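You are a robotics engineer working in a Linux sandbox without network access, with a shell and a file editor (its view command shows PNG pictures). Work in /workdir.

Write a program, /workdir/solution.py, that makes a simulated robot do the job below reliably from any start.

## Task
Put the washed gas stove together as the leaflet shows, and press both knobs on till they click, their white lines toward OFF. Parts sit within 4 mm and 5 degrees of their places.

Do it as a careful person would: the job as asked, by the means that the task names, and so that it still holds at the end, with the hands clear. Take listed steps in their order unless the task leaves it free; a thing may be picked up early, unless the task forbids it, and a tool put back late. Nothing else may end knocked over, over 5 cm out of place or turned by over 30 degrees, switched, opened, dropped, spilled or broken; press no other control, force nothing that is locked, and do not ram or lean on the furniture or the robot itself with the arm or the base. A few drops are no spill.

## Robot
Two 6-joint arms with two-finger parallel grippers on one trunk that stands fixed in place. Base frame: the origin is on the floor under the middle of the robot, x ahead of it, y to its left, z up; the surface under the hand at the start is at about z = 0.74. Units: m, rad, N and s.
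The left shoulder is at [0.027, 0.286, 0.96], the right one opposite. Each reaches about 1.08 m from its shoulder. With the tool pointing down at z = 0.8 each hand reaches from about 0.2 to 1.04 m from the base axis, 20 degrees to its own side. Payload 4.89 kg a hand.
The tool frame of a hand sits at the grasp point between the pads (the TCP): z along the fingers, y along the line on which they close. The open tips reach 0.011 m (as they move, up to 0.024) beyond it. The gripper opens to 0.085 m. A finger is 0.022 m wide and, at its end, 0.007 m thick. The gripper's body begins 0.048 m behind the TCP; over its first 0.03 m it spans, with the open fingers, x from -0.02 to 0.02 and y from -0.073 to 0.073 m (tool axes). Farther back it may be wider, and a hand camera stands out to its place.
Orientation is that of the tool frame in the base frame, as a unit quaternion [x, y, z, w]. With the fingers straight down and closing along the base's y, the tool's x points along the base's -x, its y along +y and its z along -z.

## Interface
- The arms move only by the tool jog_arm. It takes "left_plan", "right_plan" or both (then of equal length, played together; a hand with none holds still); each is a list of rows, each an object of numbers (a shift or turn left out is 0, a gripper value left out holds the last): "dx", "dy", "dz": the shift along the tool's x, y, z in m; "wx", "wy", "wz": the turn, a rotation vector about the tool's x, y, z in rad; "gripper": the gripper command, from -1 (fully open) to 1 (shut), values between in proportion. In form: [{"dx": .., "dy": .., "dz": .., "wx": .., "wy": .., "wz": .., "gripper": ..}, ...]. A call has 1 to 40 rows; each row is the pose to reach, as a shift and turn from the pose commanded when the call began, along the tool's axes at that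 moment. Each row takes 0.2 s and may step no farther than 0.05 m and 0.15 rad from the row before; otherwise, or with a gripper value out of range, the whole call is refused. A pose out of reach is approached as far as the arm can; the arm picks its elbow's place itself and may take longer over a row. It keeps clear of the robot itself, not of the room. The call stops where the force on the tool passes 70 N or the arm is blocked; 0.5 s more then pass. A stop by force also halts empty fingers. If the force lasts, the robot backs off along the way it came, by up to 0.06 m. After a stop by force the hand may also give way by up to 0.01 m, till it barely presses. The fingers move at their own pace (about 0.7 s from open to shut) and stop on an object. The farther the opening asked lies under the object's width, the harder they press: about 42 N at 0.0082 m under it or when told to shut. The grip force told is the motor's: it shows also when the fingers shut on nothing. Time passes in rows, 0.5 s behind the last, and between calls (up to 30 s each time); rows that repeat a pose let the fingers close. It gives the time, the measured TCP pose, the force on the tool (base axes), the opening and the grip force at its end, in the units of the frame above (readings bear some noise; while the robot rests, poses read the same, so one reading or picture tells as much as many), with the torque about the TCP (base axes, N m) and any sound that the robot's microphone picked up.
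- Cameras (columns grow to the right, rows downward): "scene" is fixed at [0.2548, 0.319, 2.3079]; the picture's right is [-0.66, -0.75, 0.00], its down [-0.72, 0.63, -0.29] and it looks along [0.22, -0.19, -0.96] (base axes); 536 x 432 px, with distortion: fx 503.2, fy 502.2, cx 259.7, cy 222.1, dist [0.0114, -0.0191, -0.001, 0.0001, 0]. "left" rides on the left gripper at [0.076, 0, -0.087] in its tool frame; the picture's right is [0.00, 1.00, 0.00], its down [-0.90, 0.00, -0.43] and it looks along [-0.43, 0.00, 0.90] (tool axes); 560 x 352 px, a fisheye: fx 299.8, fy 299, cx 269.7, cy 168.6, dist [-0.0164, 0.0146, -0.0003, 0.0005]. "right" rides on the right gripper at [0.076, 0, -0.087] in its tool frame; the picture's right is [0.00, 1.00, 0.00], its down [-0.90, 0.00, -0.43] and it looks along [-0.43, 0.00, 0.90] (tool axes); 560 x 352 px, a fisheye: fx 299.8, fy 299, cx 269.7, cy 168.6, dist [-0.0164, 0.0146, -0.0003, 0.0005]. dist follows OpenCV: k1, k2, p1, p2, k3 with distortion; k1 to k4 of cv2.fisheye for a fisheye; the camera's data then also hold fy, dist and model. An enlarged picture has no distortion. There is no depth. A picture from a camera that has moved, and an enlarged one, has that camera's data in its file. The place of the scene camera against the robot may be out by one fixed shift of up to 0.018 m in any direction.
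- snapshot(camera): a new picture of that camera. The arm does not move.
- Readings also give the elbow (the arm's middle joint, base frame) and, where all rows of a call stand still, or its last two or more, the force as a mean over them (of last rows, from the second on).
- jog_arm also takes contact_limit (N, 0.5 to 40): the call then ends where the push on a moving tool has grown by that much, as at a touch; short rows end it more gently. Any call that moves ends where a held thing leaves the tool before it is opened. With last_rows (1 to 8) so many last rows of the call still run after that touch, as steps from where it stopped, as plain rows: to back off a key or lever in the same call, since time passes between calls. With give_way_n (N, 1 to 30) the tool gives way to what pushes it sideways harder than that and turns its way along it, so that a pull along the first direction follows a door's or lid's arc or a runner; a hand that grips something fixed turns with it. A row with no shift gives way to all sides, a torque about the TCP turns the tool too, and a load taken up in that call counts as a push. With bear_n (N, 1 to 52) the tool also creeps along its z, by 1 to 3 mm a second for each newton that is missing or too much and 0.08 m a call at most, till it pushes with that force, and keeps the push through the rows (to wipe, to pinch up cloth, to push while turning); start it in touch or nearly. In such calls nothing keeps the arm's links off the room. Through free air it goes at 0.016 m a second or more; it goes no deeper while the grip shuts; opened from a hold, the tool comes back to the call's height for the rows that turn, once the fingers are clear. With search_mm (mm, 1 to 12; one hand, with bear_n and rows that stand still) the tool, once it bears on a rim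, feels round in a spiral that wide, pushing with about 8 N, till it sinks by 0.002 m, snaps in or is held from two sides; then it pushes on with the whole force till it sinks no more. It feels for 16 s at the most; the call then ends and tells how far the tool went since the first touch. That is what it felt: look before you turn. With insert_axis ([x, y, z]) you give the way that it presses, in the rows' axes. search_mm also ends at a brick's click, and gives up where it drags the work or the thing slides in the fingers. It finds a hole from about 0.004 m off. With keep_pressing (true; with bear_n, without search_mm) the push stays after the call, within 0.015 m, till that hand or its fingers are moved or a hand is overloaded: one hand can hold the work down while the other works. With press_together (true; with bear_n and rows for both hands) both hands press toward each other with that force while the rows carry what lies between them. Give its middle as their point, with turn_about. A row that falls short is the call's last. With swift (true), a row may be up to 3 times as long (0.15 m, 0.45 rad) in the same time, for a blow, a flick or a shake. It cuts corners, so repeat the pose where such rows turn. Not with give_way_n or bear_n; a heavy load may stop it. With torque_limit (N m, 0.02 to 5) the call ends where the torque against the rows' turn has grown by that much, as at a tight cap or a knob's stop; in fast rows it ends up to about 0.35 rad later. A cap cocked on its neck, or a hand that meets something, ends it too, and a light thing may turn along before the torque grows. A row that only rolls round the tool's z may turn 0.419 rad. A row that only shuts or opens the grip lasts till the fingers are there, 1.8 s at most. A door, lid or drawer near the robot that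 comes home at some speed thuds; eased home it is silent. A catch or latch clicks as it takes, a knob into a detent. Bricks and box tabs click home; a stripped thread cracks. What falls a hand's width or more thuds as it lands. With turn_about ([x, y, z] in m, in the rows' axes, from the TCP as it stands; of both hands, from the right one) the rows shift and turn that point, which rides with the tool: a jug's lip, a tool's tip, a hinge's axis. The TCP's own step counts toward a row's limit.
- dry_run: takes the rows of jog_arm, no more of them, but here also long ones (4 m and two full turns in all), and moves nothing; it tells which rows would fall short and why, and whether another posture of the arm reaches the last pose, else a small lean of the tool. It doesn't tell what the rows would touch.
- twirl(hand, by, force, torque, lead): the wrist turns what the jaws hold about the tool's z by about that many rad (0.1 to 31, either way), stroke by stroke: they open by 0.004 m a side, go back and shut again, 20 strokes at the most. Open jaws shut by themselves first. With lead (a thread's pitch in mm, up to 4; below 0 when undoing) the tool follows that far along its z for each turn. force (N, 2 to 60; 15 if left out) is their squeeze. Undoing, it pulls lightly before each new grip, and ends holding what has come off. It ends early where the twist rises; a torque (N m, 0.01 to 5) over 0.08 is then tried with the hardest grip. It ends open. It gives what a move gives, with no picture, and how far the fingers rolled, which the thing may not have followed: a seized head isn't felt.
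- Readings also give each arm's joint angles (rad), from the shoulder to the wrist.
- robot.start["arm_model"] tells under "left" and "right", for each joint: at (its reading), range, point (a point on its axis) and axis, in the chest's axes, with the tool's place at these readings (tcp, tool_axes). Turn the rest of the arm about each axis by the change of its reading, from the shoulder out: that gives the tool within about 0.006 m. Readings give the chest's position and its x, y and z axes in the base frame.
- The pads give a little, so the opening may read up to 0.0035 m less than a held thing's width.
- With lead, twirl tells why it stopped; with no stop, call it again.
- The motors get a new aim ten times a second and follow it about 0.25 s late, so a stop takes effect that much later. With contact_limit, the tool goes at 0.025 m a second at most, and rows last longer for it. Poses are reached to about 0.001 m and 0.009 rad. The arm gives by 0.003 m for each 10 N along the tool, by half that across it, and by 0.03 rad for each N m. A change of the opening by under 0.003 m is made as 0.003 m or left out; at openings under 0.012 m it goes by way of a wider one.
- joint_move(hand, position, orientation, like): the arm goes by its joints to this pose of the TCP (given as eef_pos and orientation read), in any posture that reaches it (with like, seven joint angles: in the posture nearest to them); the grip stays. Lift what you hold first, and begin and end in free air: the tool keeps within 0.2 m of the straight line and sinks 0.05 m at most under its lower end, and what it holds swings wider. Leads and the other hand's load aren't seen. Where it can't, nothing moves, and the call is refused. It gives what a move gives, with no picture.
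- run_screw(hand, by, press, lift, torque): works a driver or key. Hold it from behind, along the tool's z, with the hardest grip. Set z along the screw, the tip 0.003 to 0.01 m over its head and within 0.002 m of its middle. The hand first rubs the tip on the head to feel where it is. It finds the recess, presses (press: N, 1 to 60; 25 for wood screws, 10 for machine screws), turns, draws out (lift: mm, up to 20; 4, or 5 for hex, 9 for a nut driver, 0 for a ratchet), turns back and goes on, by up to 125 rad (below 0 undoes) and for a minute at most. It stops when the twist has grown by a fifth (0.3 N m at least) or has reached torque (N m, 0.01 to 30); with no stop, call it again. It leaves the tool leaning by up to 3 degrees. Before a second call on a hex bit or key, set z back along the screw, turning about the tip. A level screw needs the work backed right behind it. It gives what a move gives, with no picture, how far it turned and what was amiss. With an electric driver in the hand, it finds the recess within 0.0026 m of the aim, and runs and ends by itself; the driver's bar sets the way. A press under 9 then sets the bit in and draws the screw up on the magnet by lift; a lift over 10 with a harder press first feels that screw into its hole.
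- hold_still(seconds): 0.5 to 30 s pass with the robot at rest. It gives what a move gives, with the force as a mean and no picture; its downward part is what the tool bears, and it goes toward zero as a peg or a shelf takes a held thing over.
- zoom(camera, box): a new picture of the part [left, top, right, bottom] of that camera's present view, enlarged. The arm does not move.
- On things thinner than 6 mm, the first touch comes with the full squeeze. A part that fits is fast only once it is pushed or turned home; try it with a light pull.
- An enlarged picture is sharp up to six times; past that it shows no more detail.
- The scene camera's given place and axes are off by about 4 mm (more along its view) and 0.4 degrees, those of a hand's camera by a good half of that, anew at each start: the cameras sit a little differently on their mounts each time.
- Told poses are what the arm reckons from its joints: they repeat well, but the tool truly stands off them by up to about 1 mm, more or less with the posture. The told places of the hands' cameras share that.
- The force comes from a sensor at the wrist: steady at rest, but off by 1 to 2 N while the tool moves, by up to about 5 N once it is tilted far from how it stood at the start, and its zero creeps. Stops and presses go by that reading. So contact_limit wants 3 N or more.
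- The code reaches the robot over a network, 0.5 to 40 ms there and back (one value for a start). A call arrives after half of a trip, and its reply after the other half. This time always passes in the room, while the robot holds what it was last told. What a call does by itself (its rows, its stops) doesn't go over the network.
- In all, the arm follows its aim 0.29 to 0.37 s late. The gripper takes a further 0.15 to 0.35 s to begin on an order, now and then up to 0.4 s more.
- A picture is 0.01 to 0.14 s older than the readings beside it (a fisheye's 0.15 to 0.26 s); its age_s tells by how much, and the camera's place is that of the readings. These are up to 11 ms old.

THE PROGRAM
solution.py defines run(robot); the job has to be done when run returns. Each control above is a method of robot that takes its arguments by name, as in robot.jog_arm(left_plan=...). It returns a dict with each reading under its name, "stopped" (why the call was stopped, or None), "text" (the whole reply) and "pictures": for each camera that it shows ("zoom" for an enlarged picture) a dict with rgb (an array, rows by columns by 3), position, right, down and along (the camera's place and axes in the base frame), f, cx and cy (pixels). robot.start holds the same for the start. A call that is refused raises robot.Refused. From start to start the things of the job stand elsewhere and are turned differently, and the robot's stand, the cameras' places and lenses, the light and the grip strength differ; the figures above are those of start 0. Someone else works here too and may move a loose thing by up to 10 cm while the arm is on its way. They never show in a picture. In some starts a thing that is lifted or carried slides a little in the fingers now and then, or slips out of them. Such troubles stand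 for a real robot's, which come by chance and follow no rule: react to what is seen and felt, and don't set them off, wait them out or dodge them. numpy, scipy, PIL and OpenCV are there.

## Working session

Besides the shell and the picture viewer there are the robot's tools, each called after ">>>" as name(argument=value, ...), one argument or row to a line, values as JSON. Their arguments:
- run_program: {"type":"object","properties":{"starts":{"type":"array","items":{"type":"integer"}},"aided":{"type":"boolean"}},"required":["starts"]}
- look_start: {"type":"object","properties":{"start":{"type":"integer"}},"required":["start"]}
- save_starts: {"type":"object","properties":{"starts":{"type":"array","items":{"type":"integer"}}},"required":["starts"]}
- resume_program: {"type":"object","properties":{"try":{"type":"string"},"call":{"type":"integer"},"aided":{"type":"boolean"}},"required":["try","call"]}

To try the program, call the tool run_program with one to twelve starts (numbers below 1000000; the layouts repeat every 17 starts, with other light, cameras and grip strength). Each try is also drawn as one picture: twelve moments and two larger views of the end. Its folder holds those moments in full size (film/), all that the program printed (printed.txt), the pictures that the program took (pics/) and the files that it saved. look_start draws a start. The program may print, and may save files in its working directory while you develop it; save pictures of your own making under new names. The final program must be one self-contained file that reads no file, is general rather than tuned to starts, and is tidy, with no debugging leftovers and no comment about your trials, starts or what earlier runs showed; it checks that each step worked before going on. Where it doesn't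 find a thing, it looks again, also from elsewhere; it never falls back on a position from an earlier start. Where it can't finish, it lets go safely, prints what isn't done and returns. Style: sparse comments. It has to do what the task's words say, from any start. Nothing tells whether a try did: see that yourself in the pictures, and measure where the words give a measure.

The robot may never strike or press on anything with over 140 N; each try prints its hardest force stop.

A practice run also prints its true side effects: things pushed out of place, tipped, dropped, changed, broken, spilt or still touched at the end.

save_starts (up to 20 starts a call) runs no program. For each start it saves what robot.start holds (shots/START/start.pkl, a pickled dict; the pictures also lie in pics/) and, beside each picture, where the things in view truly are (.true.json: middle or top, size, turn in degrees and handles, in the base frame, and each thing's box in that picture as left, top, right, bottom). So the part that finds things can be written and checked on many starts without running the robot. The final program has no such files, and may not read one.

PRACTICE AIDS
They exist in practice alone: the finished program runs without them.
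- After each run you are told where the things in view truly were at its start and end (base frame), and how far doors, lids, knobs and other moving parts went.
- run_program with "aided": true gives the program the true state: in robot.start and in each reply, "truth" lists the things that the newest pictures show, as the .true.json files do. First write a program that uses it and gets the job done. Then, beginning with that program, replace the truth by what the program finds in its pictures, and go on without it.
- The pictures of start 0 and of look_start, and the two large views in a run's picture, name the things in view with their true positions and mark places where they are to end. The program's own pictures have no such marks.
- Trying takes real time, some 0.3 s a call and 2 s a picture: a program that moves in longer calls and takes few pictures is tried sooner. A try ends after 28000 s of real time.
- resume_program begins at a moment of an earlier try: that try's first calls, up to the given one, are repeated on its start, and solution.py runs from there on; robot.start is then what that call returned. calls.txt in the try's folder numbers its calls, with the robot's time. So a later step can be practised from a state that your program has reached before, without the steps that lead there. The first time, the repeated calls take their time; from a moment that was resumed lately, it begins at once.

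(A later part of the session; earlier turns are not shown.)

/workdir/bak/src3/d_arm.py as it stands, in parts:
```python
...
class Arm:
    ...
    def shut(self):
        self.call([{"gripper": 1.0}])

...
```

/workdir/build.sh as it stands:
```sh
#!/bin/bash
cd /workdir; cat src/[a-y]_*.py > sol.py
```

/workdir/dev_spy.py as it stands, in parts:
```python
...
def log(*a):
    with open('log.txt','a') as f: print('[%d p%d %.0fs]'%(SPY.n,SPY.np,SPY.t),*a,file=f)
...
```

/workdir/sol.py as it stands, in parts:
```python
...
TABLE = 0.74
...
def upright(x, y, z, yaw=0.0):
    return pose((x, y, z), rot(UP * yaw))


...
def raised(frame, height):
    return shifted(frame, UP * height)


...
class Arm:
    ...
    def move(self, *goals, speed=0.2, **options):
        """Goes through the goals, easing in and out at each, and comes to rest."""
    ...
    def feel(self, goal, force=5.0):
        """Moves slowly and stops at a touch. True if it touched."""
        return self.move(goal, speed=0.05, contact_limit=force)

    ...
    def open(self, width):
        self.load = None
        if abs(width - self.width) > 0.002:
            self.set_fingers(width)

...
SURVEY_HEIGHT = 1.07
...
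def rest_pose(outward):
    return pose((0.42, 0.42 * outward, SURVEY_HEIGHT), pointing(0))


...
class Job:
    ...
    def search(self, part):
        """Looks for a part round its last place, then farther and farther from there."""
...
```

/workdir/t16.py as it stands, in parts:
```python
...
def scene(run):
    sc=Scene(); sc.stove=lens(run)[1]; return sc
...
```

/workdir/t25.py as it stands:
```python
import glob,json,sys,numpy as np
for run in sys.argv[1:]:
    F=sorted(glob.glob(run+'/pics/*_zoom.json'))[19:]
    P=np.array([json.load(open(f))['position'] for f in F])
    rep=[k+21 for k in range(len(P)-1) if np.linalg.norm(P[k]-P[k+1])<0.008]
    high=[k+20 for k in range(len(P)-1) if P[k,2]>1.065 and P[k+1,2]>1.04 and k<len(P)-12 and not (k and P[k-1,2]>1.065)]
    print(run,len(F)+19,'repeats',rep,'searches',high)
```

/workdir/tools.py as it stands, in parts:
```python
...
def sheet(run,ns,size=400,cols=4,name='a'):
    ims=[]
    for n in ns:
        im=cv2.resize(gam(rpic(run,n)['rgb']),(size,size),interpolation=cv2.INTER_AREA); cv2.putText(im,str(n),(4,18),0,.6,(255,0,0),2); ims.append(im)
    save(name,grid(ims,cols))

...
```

```bash
cd /workdir && for r in runs/050_*; do echo $r $(grep -h PICK $r/log.txt | grep -E "base|ring|cap" | sed -E 's/.* (left|right) .* w ([0-9.]+) F ([0-9.]+).*/\1:\3/'); done; cat > solution.py <<'EOF'
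def show(tag, r):
    print(tag, r.get("time"), r.get("right_width"), r.get("right_finger_force"), r.get("stopped"))
def run(robot):
    g = lambda w: 1 - 2 * w / 0.085
    show("start", robot.start)
    show("44", robot.jog_arm(right_plan=[{"gripper": g(0.044)}]))
    show("wait", robot.jog_arm(right_plan=[{}] * 3))
    show("43", robot.jog_arm(right_plan=[{"gripper": g(0.043)}]))
    show("wait", robot.jog_arm(right_plan=[{}] * 3))
    show("41", robot.jog_arm(right_plan=[{"gripper": g(0.041)}]))
    show("wait", robot.jog_arm(right_plan=[{}] * 3))
    show("shut", robot.jog_arm(right_plan=[{"gripper": 1}]))
    for w in (38, 40, 42, 43, 44):
        show(w, robot.jog_arm(right_plan=[{"gripper": g(w / 1000)}]))
    for w in (60, 70, 85, 70, 60, 50):
        show(w, robot.jog_arm(right_plan=[{"gripper": g(w / 1000)}]))
EOF
```

```text
runs/050_start1026 left:18.4 right:43.4 left:43.0 right:17.2 left:16.7 right:44.3 right:42.5
runs/050_start1027 left:51.2 right:18.8 left:19.0 right:47.0 left:46.2 right:48.5 right:17.1
runs/050_start1028 left:17.5 right:34.2 left:17.8 right:17.6 left:18.1 right:33.6
runs/050_start1035 left:17.6 right:17.0 left:42.5 right:42.5 left:41.6 right:15.9
runs/050_start340000 left:36.1 right:35.4 left:35.5 right:18.0 left:17.3 right:36.2
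runs/050_start357001 left:18.6 right:44.4 left:17.9 right:18.1 left:16.9 left:43.8 left:17.3 right:43.2
runs/050_start374002 left:38.1 right:18.5 left:19.2 right:37.7 left:18.3 left:37.3 right:38.3
```

>>> resume_program(
  try="050_start1026",
  call=114,
  aided=true,
)

```text
start 1026: the program ran to its end; ended at 236 s after 18 calls; force stops 0; side effects: none; picture: runs/051_start1026/film.png
truly, at the start (base frame, m): gas stove middle [0.695, -0.091, 0.783], turned -88.0 degrees; large drip pan middle [0.664, 0.251, 0.748], turned -91.0 degrees; large burner base middle [0.567, 0.435, 0.753], turned 107.0 degrees; large flame ring middle [0.834, 0.526, 0.749], turned 128.0 degrees; large burner cap middle [0.877, 0.431, 0.748], turned -114.0 degrees; large pan support middle [0.872, 0.256, 0.771], turned -82.0 degrees; small drip pan middle [0.665, -0.441, 0.748], turned 60.0 degrees; small burner base middle [0.584, -0.57, 0.753], turned 141.0 degrees; small flame ring middle [0.678, -0.62, 0.749], turned 32.0 degrees; small burner cap middle [0.861, -0.697, 0.748], turned -179.0 degrees; small pan support middle [0.823, -0.467, 0.771], turned -179.0 degrees; stove knob middle [0.669, 0.389, 0.754], turned 146.0 degrees; stove knob middle [0.911, -0.279, 0.754], turned -26.0 degrees
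truly, at the end (base frame, m): gas stove middle [0.695, -0.091, 0.783], turned -88.0 degrees; large drip pan middle [0.709, 0.027, 0.816], turned -117.0 degrees; large burner base middle [0.709, 0.029, 0.825], turned 65.0 degrees; large flame ring middle [0.834, 0.526, 0.749], turned 128.0 degrees; large burner cap middle [0.877, 0.431, 0.748], turned -114.0 degrees; large pan support middle [0.872, 0.256, 0.771], turned -82.0 degrees; small drip pan middle [0.717, -0.208, 0.816], turned 93.0 degrees; small burner base middle [0.584, -0.569, 0.753], turned 140.0 degrees; small flame ring middle [0.678, -0.62, 0.749], turned 32.0 degrees; small burner cap middle [0.861, -0.697, 0.748], turned -179.0 degrees; small pan support middle [0.823, -0.467, 0.771], turned -179.0 degrees; stove knob middle [0.669, 0.389, 0.754], turned 146.0 degrees; stove knob middle [0.911, -0.279, 0.754], turned -26.0 degrees
start 213.9 0.0601 0.1 None
44 215.1 0.0443 2.4 None
wait 216.3 0.0443 2.2 None
43 217.5 0.0443 17.1 None
wait 218.7 0.0443 17.0 None
41 219.5 0.0443 16.8 None
wait 220.7 0.0443 16.0 None
shut 221.9 0.0443 44.8 None
38 223.3 0.0443 28.7 None
40 224.8 0.0443 19.9 None
42 225.6 0.0443 19.5 None
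43 227.0 0.0443 17.7 None
44 228.4 0.0443 1.4 None
60 229.6 0.0605 0.1 None
70 230.8 0.0704 0.1 None
85 232.1 0.0853 0.1 None
70 233.3 0.0704 0.0 None
60 234.5 0.0605 0.1 None
50 235.7 0.0505 0.1 None
```

```bash
cd /workdir && python3 - <<'EOF'
import glob,re,numpy as np
nom={'large burner base':60,'small burner base':46,'large flame ring':60,'small flame ring':46,'large burner cap':52,'small burner cap':38}
for pat in ('runs/03[4-9]_*/log.txt','runs/050_*/log.txt'):
    d=[]
    for f in glob.glob(pat):
        for l in open(f):
            m=re.search(r'PICK (\w+ \w+ \w+) .* w ([\d.]+)',l)
            if m and m[1] in nom and abs(nom[m[1]]-float(m[2]))<5: d.append(nom[m[1]]-float(m[2]))
    print(pat,len(d),np.round(np.percentile(d,[5,25,50,75,95]),2))
EOF
```

```text
runs/03[4-9]_*/log.txt 65 [-0.08  0.2   0.5   0.9   1.6 ]
runs/050_*/log.txt 47 [0.   0.2  0.5  0.85 1.6 ]
```

```bash
cd /workdir && cp bak/src3/*.py src/ && ./build.sh && cp sol.py solution.py && cmp solution.py bak/final_candidate_3.py && echo same
```

```text
same
```

>>> run_program(
  starts=[442006,459007,476008,493009,510010,527011],
)

```text
start 442006: the program ran to its end; ended at 658 s after 343 calls; force stops 0; side effects: none; picture: runs/052_start442006/film.png
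truly, at the start (base frame, m): gas stove middle [0.695, -0.091, 0.783], turned -88.0 degrees; large drip pan middle [0.664, 0.251, 0.748], turned -91.0 degrees; large burner base middle [0.567, 0.435, 0.753], turned 107.0 degrees; large flame ring middle [0.834, 0.526, 0.749], turned 128.0 degrees; large burner cap middle [0.877, 0.431, 0.748], turned -114.0 degrees; large pan support middle [0.872, 0.256, 0.771], turned -82.0 degrees; small drip pan middle [0.665, -0.441, 0.748], turned 60.0 degrees; small burner base middle [0.584, -0.57, 0.753], turned 141.0 degrees; small flame ring middle [0.678, -0.62, 0.749], turned 32.0 degrees; small burner cap middle [0.861, -0.697, 0.748], turned -179.0 degrees; small pan support middle [0.823, -0.467, 0.771], turned -179.0 degrees; stove knob middle [0.669, 0.389, 0.754], turned 146.0 degrees; stove knob middle [0.911, -0.279, 0.754], turned -26.0 degrees
truly, at the end (base frame, m): gas stove middle [0.695, -0.091, 0.783], turned -88.0 degrees; large drip pan middle [0.708, 0.028, 0.816], turned -111.0 degrees; large burner base middle [0.709, 0.028, 0.825], turned 64.0 degrees; large flame ring middle [0.709, 0.027, 0.84], turned 85.0 degrees; large burner cap middle [0.709, 0.026, 0.85], turned -152.0 degrees; large pan support middle [0.709, 0.028, 0.84], turned -88.0 degrees; small drip pan middle [0.717, -0.208, 0.816], turned 81.0 degrees; small burner base middle [0.717, -0.208, 0.825], turned -176.0 degrees; small flame ring middle [0.717, -0.208, 0.84], turned 65.0 degrees; small burner cap middle [0.718, -0.208, 0.85], turned -145.0 degrees; small pan support middle [0.717, -0.208, 0.84], turned -87.0 degrees; stove knob middle [0.583, -0.042, 0.825], turned -87.0 degrees; stove knob middle [0.587, -0.146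, 0.825], turned -87.0 degrees
The stove is put together.

start 459007: the program ran to its end; ended at 618 s after 326 calls; force stops 0; side effects: none; picture: runs/052_start459007/film.png
truly, at the start (base frame, m): gas stove middle [0.729, 0.09, 0.783], turned 1.0 degrees; large drip pan middle [0.548, 0.354, 0.748], turned 28.0 degrees; large burner base middle [0.65, 0.553, 0.753], turned -44.0 degrees; large flame ring middle [0.859, 0.601, 0.749], turned 20.0 degrees; large burner cap middle [0.742, 0.541, 0.748], turned 73.0 degrees; large pan support middle [0.904, 0.357, 0.771], turned 81.0 degrees; small drip pan middle [0.588, -0.447, 0.748], turned -80.0 degrees; small burner base middle [0.635, -0.597, 0.753], turned 116.0 degrees; small flame ring middle [0.661, -0.28, 0.749], turned -46.0 degrees; small burner cap middle [0.752, -0.406, 0.748], turned -29.0 degrees; small pan support middle [0.887, -0.283, 0.771], turned -71.0 degrees; stove knob middle [0.71, 0.318, 0.754], turned 30.0 degrees; stove knob middle [0.961, -0.459, 0.754], turned -60.0 degrees
truly, at the end (base frame, m): gas stove middle [0.729, 0.09, 0.783], turned 1.0 degrees; large drip pan middle [0.611, 0.107, 0.816], turned -2.0 degrees; large burner base middle [0.611, 0.107, 0.825], turned -89.0 degrees; large flame ring middle [0.611, 0.107, 0.84], turned -10.0 degrees; large burner cap middle [0.611, 0.108, 0.85], turned 43.0 degrees; large pan support middle [0.612, 0.107, 0.84], turned 1.0 degrees; small drip pan middle [0.847, 0.11, 0.816], turned -64.0 degrees; small flame ring middle [0.848, 0.11, 0.84], turned -15.0 degrees; small burner cap middle [0.847, 0.111, 0.85], turned 18.0 degrees; small pan support middle [0.847, 0.111, 0.84], turned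 0.0 degrees; stove knob middle [0.679, -0.02, 0.825], turned 1.0 degrees; stove knob middle [0.783, -0.019, 0.825], turned 1.0 degrees
The stove is put together.

start 476008: the program ran to its end; ended at 605 s after 317 calls; force stops 0; side effects: none; picture: runs/052_start476008/film.png
truly, at the start (base frame, m): gas stove middle [0.645, 0.009, 0.783], turned -88.0 degrees; large drip pan middle [0.533, 0.338, 0.748], turned 172.0 degrees; large burner base middle [0.524, 0.512, 0.753], turned 175.0 degrees; large flame ring middle [0.609, 0.495, 0.749], turned -107.0 degrees; large burner cap middle [0.634, 0.617, 0.748], turned 158.0 degrees; large pan support middle [0.843, 0.369, 0.771], turned -102.0 degrees; small drip pan middle [0.575, -0.359, 0.748], turned -84.0 degrees; small burner base middle [0.512, -0.466, 0.753], turned 171.0 degrees; small flame ring middle [0.933, -0.378, 0.749], turned 26.0 degrees; small burner cap middle [0.588, -0.488, 0.748], turned -155.0 degrees; small pan support middle [0.735, -0.353, 0.771], turned 71.0 degrees; stove knob middle [0.912, 0.57, 0.754], turned 1.0 degrees; stove knob middle [0.801, -0.494, 0.754], turned -57.0 degrees
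truly, at the end (base frame, m): gas stove middle [0.645, 0.009, 0.783], turned -88.0 degrees; large drip pan middle [0.66, 0.128, 0.816], turned 159.0 degrees; large burner base middle [0.66, 0.128, 0.825], turned 132.0 degrees; large flame ring middle [0.659, 0.128, 0.84], turned -136.0 degrees; large burner cap middle [0.659, 0.127, 0.85], turned 114.0 degrees; large pan support middle [0.66, 0.128, 0.84], turned -178.0 degrees; small drip pan middle [0.666, -0.108, 0.816], turned -66.0 degrees; small burner base middle [0.666, -0.108, 0.825], turned -142.0 degrees; small flame ring middle [0.666, -0.108, 0.84], turned 13.0 degrees; small burner cap middle [0.666, -0.108, 0.85], turned -124.0 degrees; small pan support middle [0.666, -0.108, 0.84], turned 92.0 degrees; stove knob middle [0.534, 0.058, 0.825], turned -89.0 degrees; stove knob middle [0.537, -0.046, 0.825], turned -88.0 degrees
The stove is put together.

start 493009: the program ran to its end; ended at 901 s after 422 calls; force stops 0; side effects: none; picture: runs/052_start493009/film.png
truly, at the start (base frame, m): gas stove middle [0.642, -0.04, 0.783], turned -90.0 degrees; large drip pan middle [0.522, 0.345, 0.748], turned -91.0 degrees; large burner base middle [0.521, 0.499, 0.753], turned -170.0 degrees; large flame ring middle [0.96, 0.454, 0.749], turned -42.0 degrees; large burner cap middle [0.922, 0.285, 0.748], turned 129.0 degrees; large pan support middle [0.721, 0.305, 0.771], turned -169.0 degrees; small drip pan middle [0.504, -0.375, 0.748], turned 47.0 degrees; small burner base middle [0.482, -0.536, 0.753], turned 2.0 degrees; small flame ring middle [0.722, -0.571, 0.749], turned -90.0 degrees; small burner cap middle [0.645, -0.317, 0.748], turned 126.0 degrees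; small pan support middle [0.822, -0.444, 0.771], turned 9.0 degrees; stove knob middle [0.616, 0.558, 0.754], turned -3.0 degrees; stove knob middle [0.529, -0.612, 0.754], turned -29.0 degrees
truly, at the end (base frame, m): gas stove middle [0.642, -0.04, 0.783], turned -90.0 degrees; large drip pan middle [0.66, 0.078, 0.816], turned -126.0 degrees; large burner base middle [0.661, 0.078, 0.825], turned 149.0 degrees; large flame ring middle [0.661, 0.078, 0.84], turned -82.0 degrees; large burner cap middle [0.661, 0.077, 0.85], turned 114.0 degrees; large pan support middle [0.66, 0.078, 0.84], turned 180.0 degrees; small drip pan middle [0.66, -0.158, 0.816], turned 62.0 degrees; small burner base middle [0.66, -0.158, 0.825], turned 43.0 degrees; small flame ring middle [0.661, -0.159, 0.84], turned -45.0 degrees; small burner cap middle [0.661, -0.158, 0.85], turned -144.0 degrees; small pan support middle [0.661, -0.157, 0.84], turned 90.0 degrees; stove knob middle [0.532, 0.012, 0.825], turned -90.0 degrees; stove knob middle [0.532, -0.092, 0.825], turned -90.0 degrees
The stove is put together.

start 510010: the program ran to its end; ended at 682 s after 339 calls; force stops 0; side effects: none; picture: runs/052_start510010/film.png
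truly, at the start (base frame, m): gas stove middle [0.781, 0.009, 0.783], turned -90.0 degrees; large drip pan middle [0.622, 0.384, 0.748], turned -86.0 degrees; large burner base middle [0.641, 0.524, 0.753], turned 62.0 degrees; large flame ring middle [0.986, 0.36, 0.749], turned 135.0 degrees; large burner cap middle [0.965, 0.459, 0.748], turned 2.0 degrees; large pan support middle [0.83, 0.405, 0.771], turned -172.0 degrees; small drip pan middle [0.684, -0.336, 0.748], turned 179.0 degrees; small burner base middle [0.615, -0.449, 0.753], turned 118.0 degrees; small flame ring middle [0.883, -0.47, 0.749], turned 150.0 degrees; small burner cap middle [0.802, -0.536, 0.748], turned 33.0 degrees; small pan support middle [0.908, -0.317, 0.771], turned 85.0 degrees; stove knob middle [0.751, 0.583, 0.754], turned 3.0 degrees; stove knob middle [0.898, -0.564, 0.754], turned -47.0 degrees
truly, at the end (base frame, m): gas stove middle [0.781, 0.009, 0.783], turned -90.0 degrees; large drip pan middle [0.798, 0.127, 0.816], turned -117.0 degrees; large burner base middle [0.799, 0.127, 0.825], turned 18.0 degrees; large flame ring middle [0.798, 0.128, 0.84], turned 121.0 degrees; large burner cap middle [0.798, 0.128, 0.85], turned -27.0 degrees; large pan support middle [0.799, 0.127, 0.84], turned 90.0 degrees; small drip pan middle [0.8, -0.11, 0.816], turned -167.0 degrees; small burner base middle [0.8, -0.11, 0.825], turned 149.0 degrees; small flame ring middle [0.8, -0.11, 0.84], turned -180.0 degrees; small burner cap middle [0.801, -0.11, 0.85], turned 64.0 degrees; small pan support middle [0.801, -0.109, 0.84], turned -180.0 degrees; stove knob middle [0.671, 0.06, 0.825], turned -89.0 degrees; stove knob middle [0.672, -0.044, 0.825], turned -90.0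 degrees
The stove is put together.

start 527011: the program ran to its end; ended at 664 s after 336 calls; force stops 0; side effects: none; picture: runs/052_start527011/film.png
truly, at the start (base frame, m): gas stove middle [0.694, 0.091, 0.783], turned -91.0 degrees; large drip pan middle [0.549, 0.43, 0.748], turned -86.0 degrees; large burner base middle [0.557, 0.67, 0.753], turned 145.0 degrees; large flame ring middle [0.858, 0.648, 0.749], turned 92.0 degrees; large burner cap middle [0.963, 0.376, 0.748], turned 70.0 degrees; large pan support middle [0.768, 0.437, 0.771], turned -92.0 degrees; small drip pan middle [0.591, -0.344, 0.748], turned 11.0 degrees; small burner base middle [0.767, -0.424, 0.753], turned 94.0 degrees; small flame ring middle [0.909, -0.454, 0.749], turned -4.0 degrees; small burner cap middle [0.942, -0.183, 0.748], turned -142.0 degrees; small pan support middle [0.799, -0.296, 0.771], turned -19.0 degrees; stove knob middle [0.675, 0.575, 0.754], turned -28.0 degrees; stove knob middle [0.634, -0.203, 0.754], turned -64.0 degrees
truly, at the end (base frame, m): gas stove middle [0.694, 0.091, 0.783], turned -91.0 degrees; large drip pan middle [0.714, 0.209, 0.816], turned -115.0 degrees; large burner base middle [0.714, 0.209, 0.825], turned 100.0 degrees; large flame ring middle [0.714, 0.209, 0.84], turned 61.0 degrees; large burner cap middle [0.715, 0.21, 0.85], turned 128.0 degrees; large pan support middle [0.715, 0.208, 0.84], turned 179.0 degrees; small drip pan middle [0.711, -0.028, 0.816], turned 40.0 degrees; small burner base middle [0.712, -0.028, 0.825], turned 122.0 degrees; small flame ring middle [0.712, -0.028, 0.84], turned 25.0 degrees; small burner cap middle [0.712, -0.028, 0.85], turned -176.0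 degrees; small pan support middle [0.712, -0.028, 0.84], turned -1.0 degrees; stove knob middle [0.585, 0.144, 0.825], turned -91.0 degrees; stove knob middle [0.584, 0.04, 0.825], turned -91.0 degrees
The stove is put together.
```

```bash
cd /workdir && python3 t25.py runs/052_* && python3 -c "
import tools,glob
n=lambda r:len(glob.glob('runs/%s/pics/*_zoom.png'%r))
tools.sheet('052_start459007', range(20,n('052_start459007')+1), size=120, cols=13, name='a')
tools.sheet('052_start493009', range(20,n('052_start493009')+1), size=120, cols=13, name='b')
"
```

```text
runs/052_start442006 89 repeats [] searches [38]
runs/052_start459007 79 repeats [] searches []
runs/052_start476008 79 repeats [] searches []
runs/052_start493009 105 repeats [] searches [23, 48, 53, 78]
runs/052_start510010 84 repeats [] searches [41]
runs/052_start527011 84 repeats [] searches [21]
```

View /workdir/v/a.png

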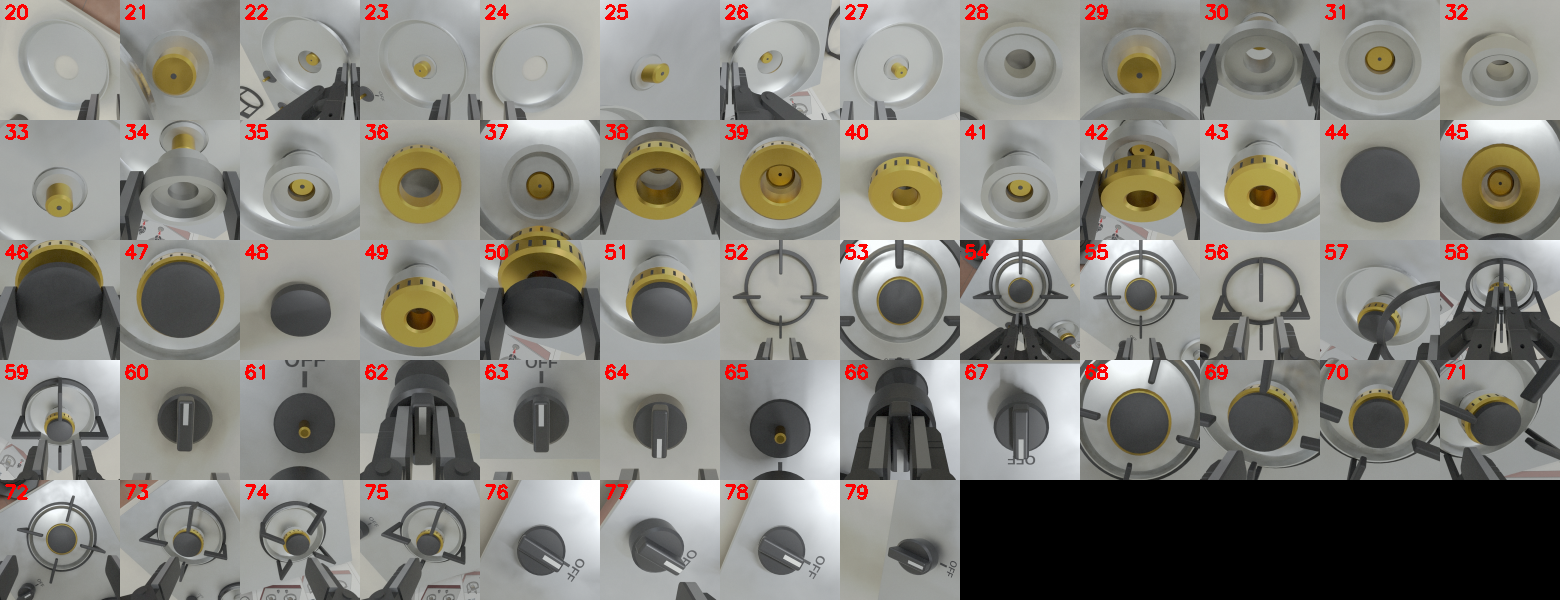

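View /workdir/v/b.png

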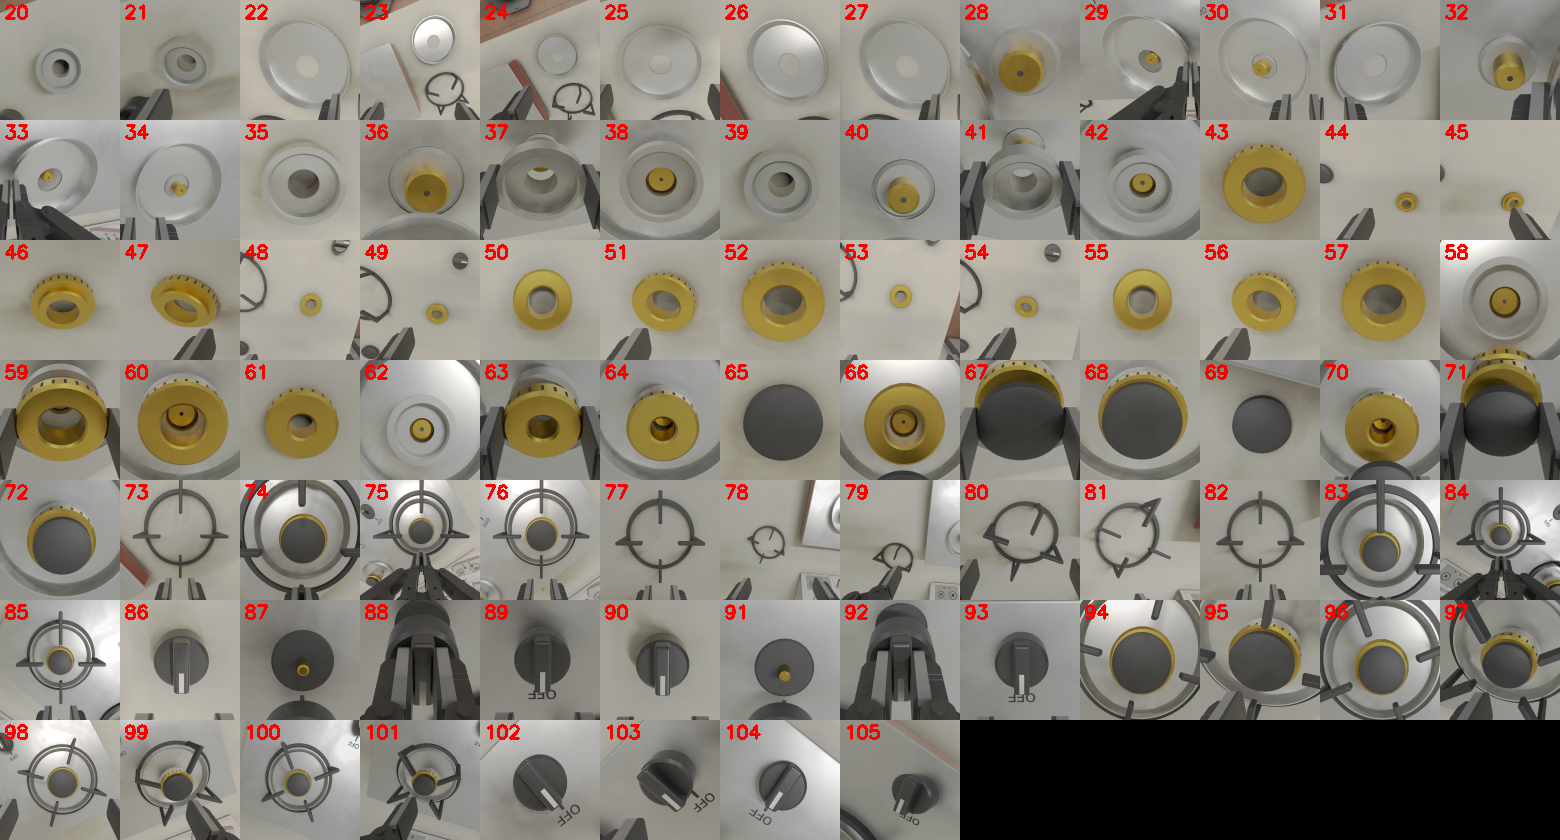

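>>> run_program(
  starts=[544012,561013,578014,595015,612016],
)

```text
start 544012: the program ran to its end; ended at 645 s after 334 calls; force stops 0; side effects: none; picture: runs/053_start544012/film.png
truly, at the start (base frame, m): gas stove middle [0.736, -0.036, 0.783], turned -90.0 degrees; large drip pan middle [0.568, 0.299, 0.748], turned -9.0 degrees; large burner base middle [0.546, 0.485, 0.753], turned -161.0 degrees; large flame ring middle [0.633, 0.466, 0.749], turned 6.0 degrees; large burner cap middle [0.759, 0.469, 0.748], turned -75.0 degrees; large pan support middle [0.768, 0.304, 0.771], turned 177.0 degrees; small drip pan middle [0.549, -0.349, 0.748], turned -86.0 degrees; small burner base middle [0.527, -0.527, 0.753], turned -70.0 degrees; small flame ring middle [0.703, -0.533, 0.749], turned -50.0 degrees; small burner cap middle [0.612, -0.661, 0.748], turned 106.0 degrees; small pan support middle [0.843, -0.463, 0.771], turned -45.0 degrees; stove knob middle [1.0, 0.324, 0.754], turned 97.0 degrees; stove knob middle [0.673, -0.433, 0.754], turned 178.0 degrees
truly, at the end (base frame, m): gas stove middle [0.736, -0.036, 0.783], turned -90.0 degrees; large drip pan middle [0.756, 0.082, 0.816], turned -24.0 degrees; large burner base middle [0.756, 0.082, 0.825], turned 153.0 degrees; large flame ring middle [0.756, 0.082, 0.84], turned -26.0 degrees; large burner cap middle [0.756, 0.083, 0.85], turned -106.0 degrees; large pan support middle [0.756, 0.082, 0.84], turned 90.0 degrees; small drip pan middle [0.753, -0.154, 0.816], turned -72.0 degrees; small burner base middle [0.755, -0.154, 0.825], turned -28.0 degrees; small flame ring middle [0.755, -0.154, 0.84], turned -21.0 degrees; small burner cap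 middle [0.756, -0.155, 0.85], turned 150.0 degrees; small pan support middle [0.755, -0.154, 0.84], turned 0.0 degrees; stove knob middle [0.627, 0.017, 0.825], turned -90.0 degrees; stove knob middle [0.626, -0.087, 0.825], turned -91.0 degrees
The stove is put together.

start 561013: the program ran to its end; ended at 608 s after 323 calls; force stops 0; side effects: none; picture: runs/053_start561013/film.png
truly, at the start (base frame, m): gas stove middle [0.535, 0.067, 0.783], turned -87.0 degrees; large drip pan middle [0.565, 0.5, 0.748], turned -108.0 degrees; large burner base middle [0.427, 0.692, 0.753], turned -6.0 degrees; large flame ring middle [0.668, 0.665, 0.749], turned -71.0 degrees; large burner cap middle [0.531, 0.661, 0.748], turned 152.0 degrees; large pan support middle [0.797, 0.478, 0.771], turned 3.0 degrees; small drip pan middle [0.503, -0.43, 0.748], turned 109.0 degrees; small burner base middle [0.656, -0.465, 0.753], turned -115.0 degrees; small flame ring middle [0.483, -0.265, 0.749], turned 51.0 degrees; small burner cap middle [0.668, -0.377, 0.748], turned 158.0 degrees; small pan support middle [0.82, -0.219, 0.771], turned 0.0 degrees; stove knob middle [0.934, 0.51, 0.754], turned -99.0 degrees; stove knob middle [0.735, -0.386, 0.754], turned 106.0 degrees; leaflet middle [0.97, 0.081, 0.873], turned -96.0 degrees
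truly, at the end (base frame, m): gas stove middle [0.535, 0.067, 0.783], turned -87.0 degrees; large drip pan middle [0.548, 0.186, 0.816], turned -149.0 degrees; large burner base middle [0.547, 0.186, 0.825], turned -78.0 degrees; large flame ring middle [0.547, 0.186, 0.84], turned -113.0 degrees; large burner cap middle [0.547, 0.186, 0.85], turned 90.0 degrees; large pan support middle [0.548, 0.187, 0.84], turned -87.0 degrees; small drip pan middle [0.56, -0.05, 0.816], turned 136.0 degrees; small burner base middle [0.56, -0.05, 0.825], turned -81.0 degrees; small flame ring middle [0.56, -0.05, 0.84], turned 69.0 degrees; small burner cap middle [0.56, -0.05, 0.85], turned -170.0 degrees; small pan support middle [0.561, -0.05, 0.84], turned 3.0 degrees; stove knob middle [0.423, 0.113, 0.825], turned -87.0 degrees; stove knob middle [0.429, 0.01, 0.825], turned -87.0 degrees
The stove is put together.

start 578014: the program ran to its end; ended at 592 s after 312 calls; force stops 0; side effects: none; picture: runs/053_start578014/film.png
truly, at the start (base frame, m): gas stove middle [0.603, 0.011, 0.783], turned -88.0 degrees; large drip pan middle [0.642, 0.37, 0.748], turned -17.0 degrees; large burner base middle [0.464, 0.474, 0.753], turned -60.0 degrees; large flame ring middle [0.431, 0.345, 0.749], turned -175.0 degrees; large burner cap middle [0.751, 0.6, 0.748], turned -116.0 degrees; large pan support middle [0.831, 0.431, 0.771], turned -85.0 degrees; small drip pan middle [0.439, -0.459, 0.748], turned 13.0 degrees; small burner base middle [0.608, -0.392, 0.753], turned -11.0 degrees; small flame ring middle [0.491, -0.587, 0.749], turned -55.0 degrees; small burner cap middle [0.5, -0.286, 0.748], turned 20.0 degrees; small pan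 support middle [0.791, -0.33, 0.771], turned -16.0 degrees; stove knob middle [0.675, 0.53, 0.754], turned -111.0 degrees; stove knob middle [0.71, -0.625, 0.754], turned -17.0 degrees
truly, at the end (base frame, m): gas stove middle [0.603, 0.011, 0.783], turned -88.0 degrees; large drip pan middle [0.616, 0.131, 0.816], turned -32.0 degrees; large burner base middle [0.616, 0.13, 0.825], turned -103.0 degrees; large flame ring middle [0.616, 0.131, 0.84], turned 156.0 degrees; large burner cap middle [0.617, 0.131, 0.85], turned -159.0 degrees; large pan support middle [0.616, 0.131, 0.84], turned -178.0 degrees; small drip pan middle [0.626, -0.106, 0.816], turned 65.0 degrees; small burner base middle [0.626, -0.106, 0.825], turned 20.0 degrees; small flame ring middle [0.626, -0.107, 0.84], turned 6.0 degrees; small burner cap middle [0.627, -0.107, 0.85], turned -22.0 degrees; small pan support middle [0.626, -0.105, 0.84], turned 2.0 degrees; stove knob middle [0.491, 0.059, 0.825], turned -88.0 degrees; stove knob middle [0.495, -0.045, 0.825], turned -88.0 degrees
The stove is put together.

start 595015: the program ran to its end; ended at 859 s after 220 calls; force stops 0; side effects: burner base large on the floor; picture: runs/053_start595015/film.png
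truly, at the start (base frame, m): gas stove middle [0.679, 0.04, 0.783], turned -92.0 degrees; large drip pan middle [0.662, 0.416, 0.748], turned 177.0 degrees; large burner base middle [0.593, 0.624, 0.753], turned 120.0 degrees; large flame ring middle [0.713, 0.574, 0.749], turned 80.0 degrees; large burner cap middle [0.854, 0.593, 0.748], turned -174.0 degrees; large pan support middle [0.972, 0.342, 0.771], turned 4.0 degrees; small drip pan middle [0.595, -0.565, 0.748], turned -111.0 degrees; small burner base middle [0.629, -0.445, 0.753], turned 15.0 degrees; small flame ring middle [0.808, -0.303, 0.749], turned -15.0 degrees; small burner cap middle [0.733, -0.438, 0.748], turned -97.0 degrees; small pan support middle [0.926, -0.344, 0.771], turned 179.0 degrees; stove knob middle [0.843, 0.331, 0.754], turned -139.0 degrees; stove knob middle [0.604, -0.299, 0.754], turned -143.0 degrees
truly, at the end (base frame, m): gas stove middle [0.679, 0.04, 0.783], turned -92.0 degrees; large drip pan middle [0.703, 0.157, 0.816], turned 150.0 degrees; large burner base middle [-0.611, 0.678, 0.013], turned 166.0 degrees; large flame ring middle [0.713, 0.574, 0.749], turned 80.0 degrees; large burner cap middle [0.854, 0.593, 0.748], turned -174.0 degrees; large pan support middle [0.972, 0.342, 0.771], turned 4.0 degrees; small drip pan middle [0.693, -0.078, 0.816], turned -72.0 degrees; small burner base middle [0.629, -0.445, 0.753], turned 15.0 degrees; small flame ring middle [0.808, -0.303, 0.749], turned -15.0 degrees; small burner cap middle [0.733, -0.438, 0.748], turned -97.0 degrees; small pan support middle [0.926, -0.344, 0.771], turned 179.0 degrees; stove knob middle [0.843, 0.331, 0.754], turned -139.0 degrees; stove knob middle [0.604, -0.299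, 0.754], turned -143.0 degrees
Stopped: the large burner base was not found.
Not fitted: large burner base, small burner base, large flame ring, small flame ring, large burner cap, small burner cap, large pan support, small pan support, large burner's knob, small burner's knob.

start 612016: the program ran to its end; ended at 652 s after 339 calls; force stops 0; side effects: none; picture: runs/053_start612016/film.png
truly, at the start (base frame, m): gas stove middle [0.769, 0.022, 0.783], turned 0.0 degrees; large drip pan middle [0.665, 0.398, 0.748], turned -171.0 degrees; large burner base middle [0.702, 0.623, 0.753], turned -53.0 degrees; large flame ring middle [0.976, 0.591, 0.749], turned 3.0 degrees; large burner cap middle [0.748, 0.255, 0.748], turned 76.0 degrees; large pan support middle [0.91, 0.424, 0.771], turned -120.0 degrees; small drip pan middle [0.62, -0.32, 0.748], turned 6.0 degrees; small burner base middle [0.87, -0.495, 0.753], turned 146.0 degrees; small flame ring middle [1.011, -0.189, 0.749], turned 94.0 degrees; small burner cap middle [0.776, -0.485, 0.748], turned -13.0 degrees; small pan support middle [0.771, -0.238, 0.771], turned -179.0 degrees; stove knob middle [0.847, 0.278, 0.754], turned 113.0 degrees; stove knob middle [0.977, -0.382, 0.754], turned 11.0 degrees
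truly, at the end (base frame, m): gas stove middle [0.769, 0.022, 0.783], turned 0.0 degrees; large drip pan middle [0.652, 0.041, 0.816], turned 161.0 degrees; large burner base middle [0.652, 0.042, 0.825], turned -107.0 degrees; large flame ring middle [0.652, 0.041, 0.84], turned -27.0 degrees; large burner cap middle [0.653, 0.041, 0.85], turned 62.0 degrees; large pan support middle [0.652, 0.041, 0.84], turned -180.0 degrees; small drip pan middle [0.887, 0.04, 0.816], turned 6.0 degrees; small burner base middle [0.887, 0.04, 0.825], turned -168.0 degrees; small flame ring middle [0.888, 0.041, 0.84], turned 64.0 degrees; small burner cap middle [0.887, 0.04, 0.85], turned 33.0 degrees; small pan support middle [0.888, 0.041, 0.84], turned 0.0 degrees; stove knob middle [0.717, -0.087, 0.825], turned 0.0 degrees; stove knob middle [0.821, -0.087, 0.825], turned -1.0 degrees
The stove is put together.
```

```bash
cd /workdir && python3 t25.py runs/053_*; sed -n 68,104p runs/053_start595015/calls.txt | tr '\n' ';'; python3 -c "
import tools
tools.sheet('053_start595015', range(25,37), size=260, cols=6, name='a')
"
```

```text
runs/053_start544012 81 repeats [] searches []
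runs/053_start561013 79 repeats [] searches []
runs/053_start578014 79 repeats [] searches []
runs/053_start595015 89 repeats [] searches [21, 34, 38, 42, 44, 50, 52, 58, 68, 70, 74]
runs/053_start612016 84 repeats [] searches [29]
68 164.7 s jog_arm;69 165.9 s jog_arm;70 168.4 s jog_arm;71 168.4 s zoom;72 172.1 s jog_arm;73 175.2 s jog_arm;74 176.8 s jog_arm;75 176.9 s zoom;76 179.1 s jog_arm;77 180.3 s jog_arm;78 181.3 s jog_arm;79 182.4 s jog_arm;80 183.4 s jog_arm;81 186.0 s jog_arm;82 187.4 s jog_arm;83 193.5 s jog_arm;84 193.5 s zoom;85 196.2 s jog_arm;86 196.2 s zoom;87 197.7 s jog_arm;88 198.7 s jog_arm;89 199.7 s jog_arm;90 200.8 s jog_arm;91 202.6 s jog_arm;92 203.8 s jog_arm;93 206.3 s jog_arm;94 206.4 s zoom;95 210.7 s jog_arm;96 213.9 s jog_arm;97 215.6 s jog_arm;98 215.6 s zoom;99 218.4 s jog_arm;100 219.6 s jog_arm;101 222.2 s jog_arm;102 224.3 s jog_arm;103 226.6 s jog_arm;104 228.8 s jog_arm;
```

View /workdir/v/a.png

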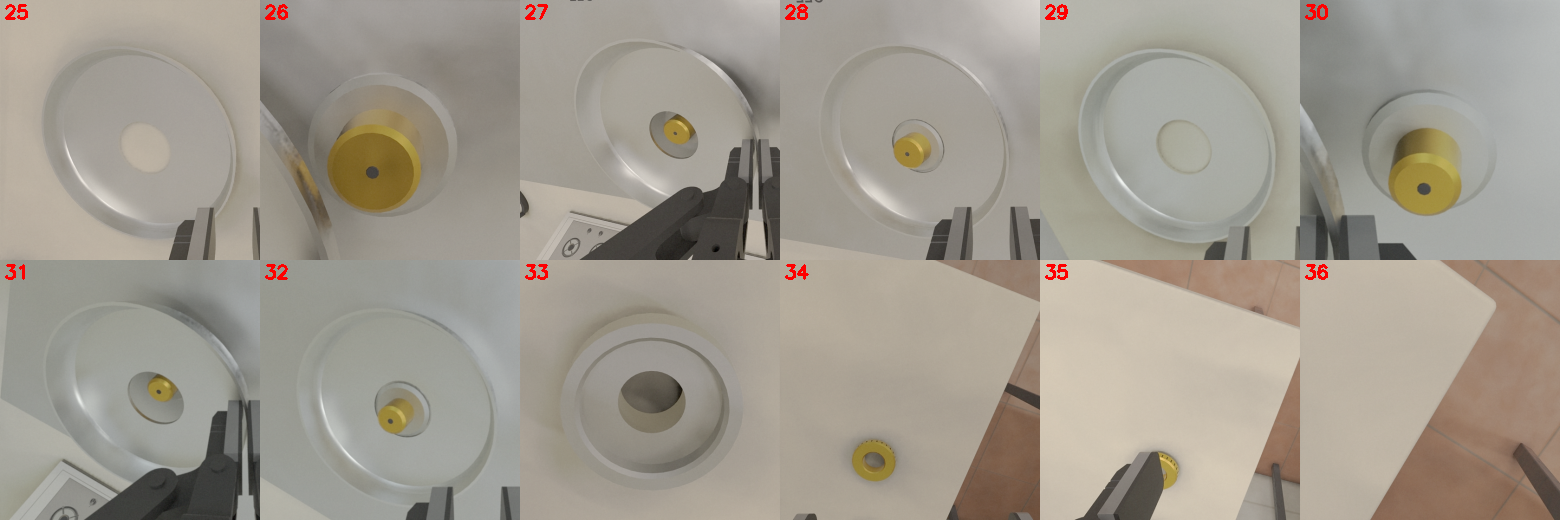

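```bash
cd /workdir && cat > solution.py <<'EOF'
def show(tag, r):
    t = [(t["centre"], t["tilt"], t["yaw"]) for t in r.get("truth", []) if t["name"] == "large burner base"]
    print(tag, r.get("time"), r.get("left_eef_pos"), r.get("left_orientation"), r.get("left_width"), r.get("left_finger_force"), r.get("stopped"), r.get("heard"), t)
def run(robot):
    show("start", robot.start)
    for _ in range(4):
        show("snap", robot.snapshot(camera="left"))
EOF
```

```text
(no output)
```

>>> resume_program(
  try="053_start595015",
  call=103,
  aided=true,
)

```text
start 595015: the program ran to its end; ended at 227 s after 4 calls; force stops 0; side effects: burner base large on the floor; picture: runs/054_start595015/film.png
truly, at the start (base frame, m): gas stove middle [0.679, 0.04, 0.783], turned -92.0 degrees; large drip pan middle [0.662, 0.416, 0.748], turned 177.0 degrees; large burner base middle [0.593, 0.624, 0.753], turned 120.0 degrees; large flame ring middle [0.713, 0.574, 0.749], turned 80.0 degrees; large burner cap middle [0.854, 0.593, 0.748], turned -174.0 degrees; large pan support middle [0.972, 0.342, 0.771], turned 4.0 degrees; small drip pan middle [0.595, -0.565, 0.748], turned -111.0 degrees; small burner base middle [0.629, -0.445, 0.753], turned 15.0 degrees; small flame ring middle [0.808, -0.303, 0.749], turned -15.0 degrees; small burner cap middle [0.733, -0.438, 0.748], turned -97.0 degrees; small pan support middle [0.926, -0.344, 0.771], turned 179.0 degrees; stove knob middle [0.843, 0.331, 0.754], turned -139.0 degrees; stove knob middle [0.604, -0.299, 0.754], turned -143.0 degrees
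truly, at the end (base frame, m): gas stove middle [0.679, 0.04, 0.783], turned -92.0 degrees; large drip pan middle [0.703, 0.157, 0.816], turned 150.0 degrees; large burner base middle [0.39, 0.625, 0.528], turned 38.0 degrees; large flame ring middle [0.713, 0.574, 0.749], turned 80.0 degrees; large burner cap middle [0.854, 0.593, 0.748], turned -174.0 degrees; large pan support middle [0.972, 0.342, 0.771], turned 4.0 degrees; small drip pan middle [0.693, -0.078, 0.816], turned -72.0 degrees; small burner base middle [0.629, -0.445, 0.753], turned 15.0 degrees; small flame ring middle [0.808, -0.303, 0.749], turned -15.0 degrees; small burner cap middle [0.733, -0.438, 0.748], turned -97.0 degrees; small pan support middle [0.926, -0.344, 0.771], turned 179.0 degrees; stove knob middle [0.843, 0.331, 0.754], turned -139.0 degrees; stove knob middle [0.604, -0.299, 0.754], turned -143.0 degrees
start 226.6 [0.602, 0.5958, 0.852] [-0.233, 0.972, 0.0, -0.001] 0.0445 1.7 stopped in row 9 (left hand): the held thing left the tool; the commanded pose is now the measured one None [([0.449, 0.624, 0.747], 96, 76.0)]
snap None None None None None None None [([0.439, 0.624, 0.732], 59, 110.0)]
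snap None None None None None None None [([0.423, 0.624, 0.687], 5, 127.0)]
snap None None None None None None None [([0.413, 0.625, 0.649], 39, 120.0)]
snap None None None None None None None [([0.397, 0.625, 0.567], 99, 61.0)]
```

```bash
cd /workdir && cat > dev_drop.py <<'EOF'

def run(robot):
    job = Job(robot)
    T = {}
    def note(r):
        for t in r.get("truth", []): T[t["name"]] = t
        return r
    note(robot.start)
    for arm in job.arms:
        arm.move(raised(arm.aim, max(SURVEY_HEIGHT - arm.aim[2, 3], 0)), rest_pose(arm.outward))
    note(robot.snapshot(camera="scene"))
    for part in job.scene.parts[2:8]:
        arm = job.left if "large" in part.name else job.right
        out = []
        for h in (0.012, 0.02, 0.03, 0.045, 0.06, 0.08, 0.08):
            t = T[part.name]
            c = np.array(t["centre"])
            if t["tilt"] > 5 or c[2] < 0.7 or c[2] > 0.76: break
            grip = part.grips[0]
            pick = upright(c[0], c[1], TABLE, 0.4 * arm.outward) @ grip.frame
            try:
                arm.move(raised(arm.aim, max(0.9 - arm.aim[2, 3], 0)), raised(pick, 0.12))
                arm.open(grip.opening)
                note(robot.snapshot(camera=arm.side))
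                if np.linalg.norm(np.array(T[part.name]["centre"]) - c) > 0.003: out.append("moved"); continue
                arm.move(raised(pick, 0.03)); arm.feel(pick); arm.shut()
                arm.move(raised(pick, h))
                if abs(arm.width - grip.width) > 0.004: out.append("(empty)")
                arm.open(grip.opening)
            except Setback as e:
                out.append(str(e)[:70])
            robot.hold_still(seconds=1.5)
            arm.move(raised(pick, 0.14))
            note(robot.snapshot(camera=arm.side)); note(robot.snapshot(camera="scene"))
            t = T[part.name]
            out.append("h%d:%s t%d" % (h * 1000, np.round((np.array(t["centre"]) - c) * 1000).astype(int), t["tilt"]))
        print(part.name, "; ".join(out))
EOF
cat sol.py dev_drop.py > solution.py; grep -n "def upright" -A3 src/a_geom.py
```

```text
35:def upright(x, y, z, yaw=0.0):
36-    return pose((x, y, z), rot(UP * yaw))
37-
38-
```

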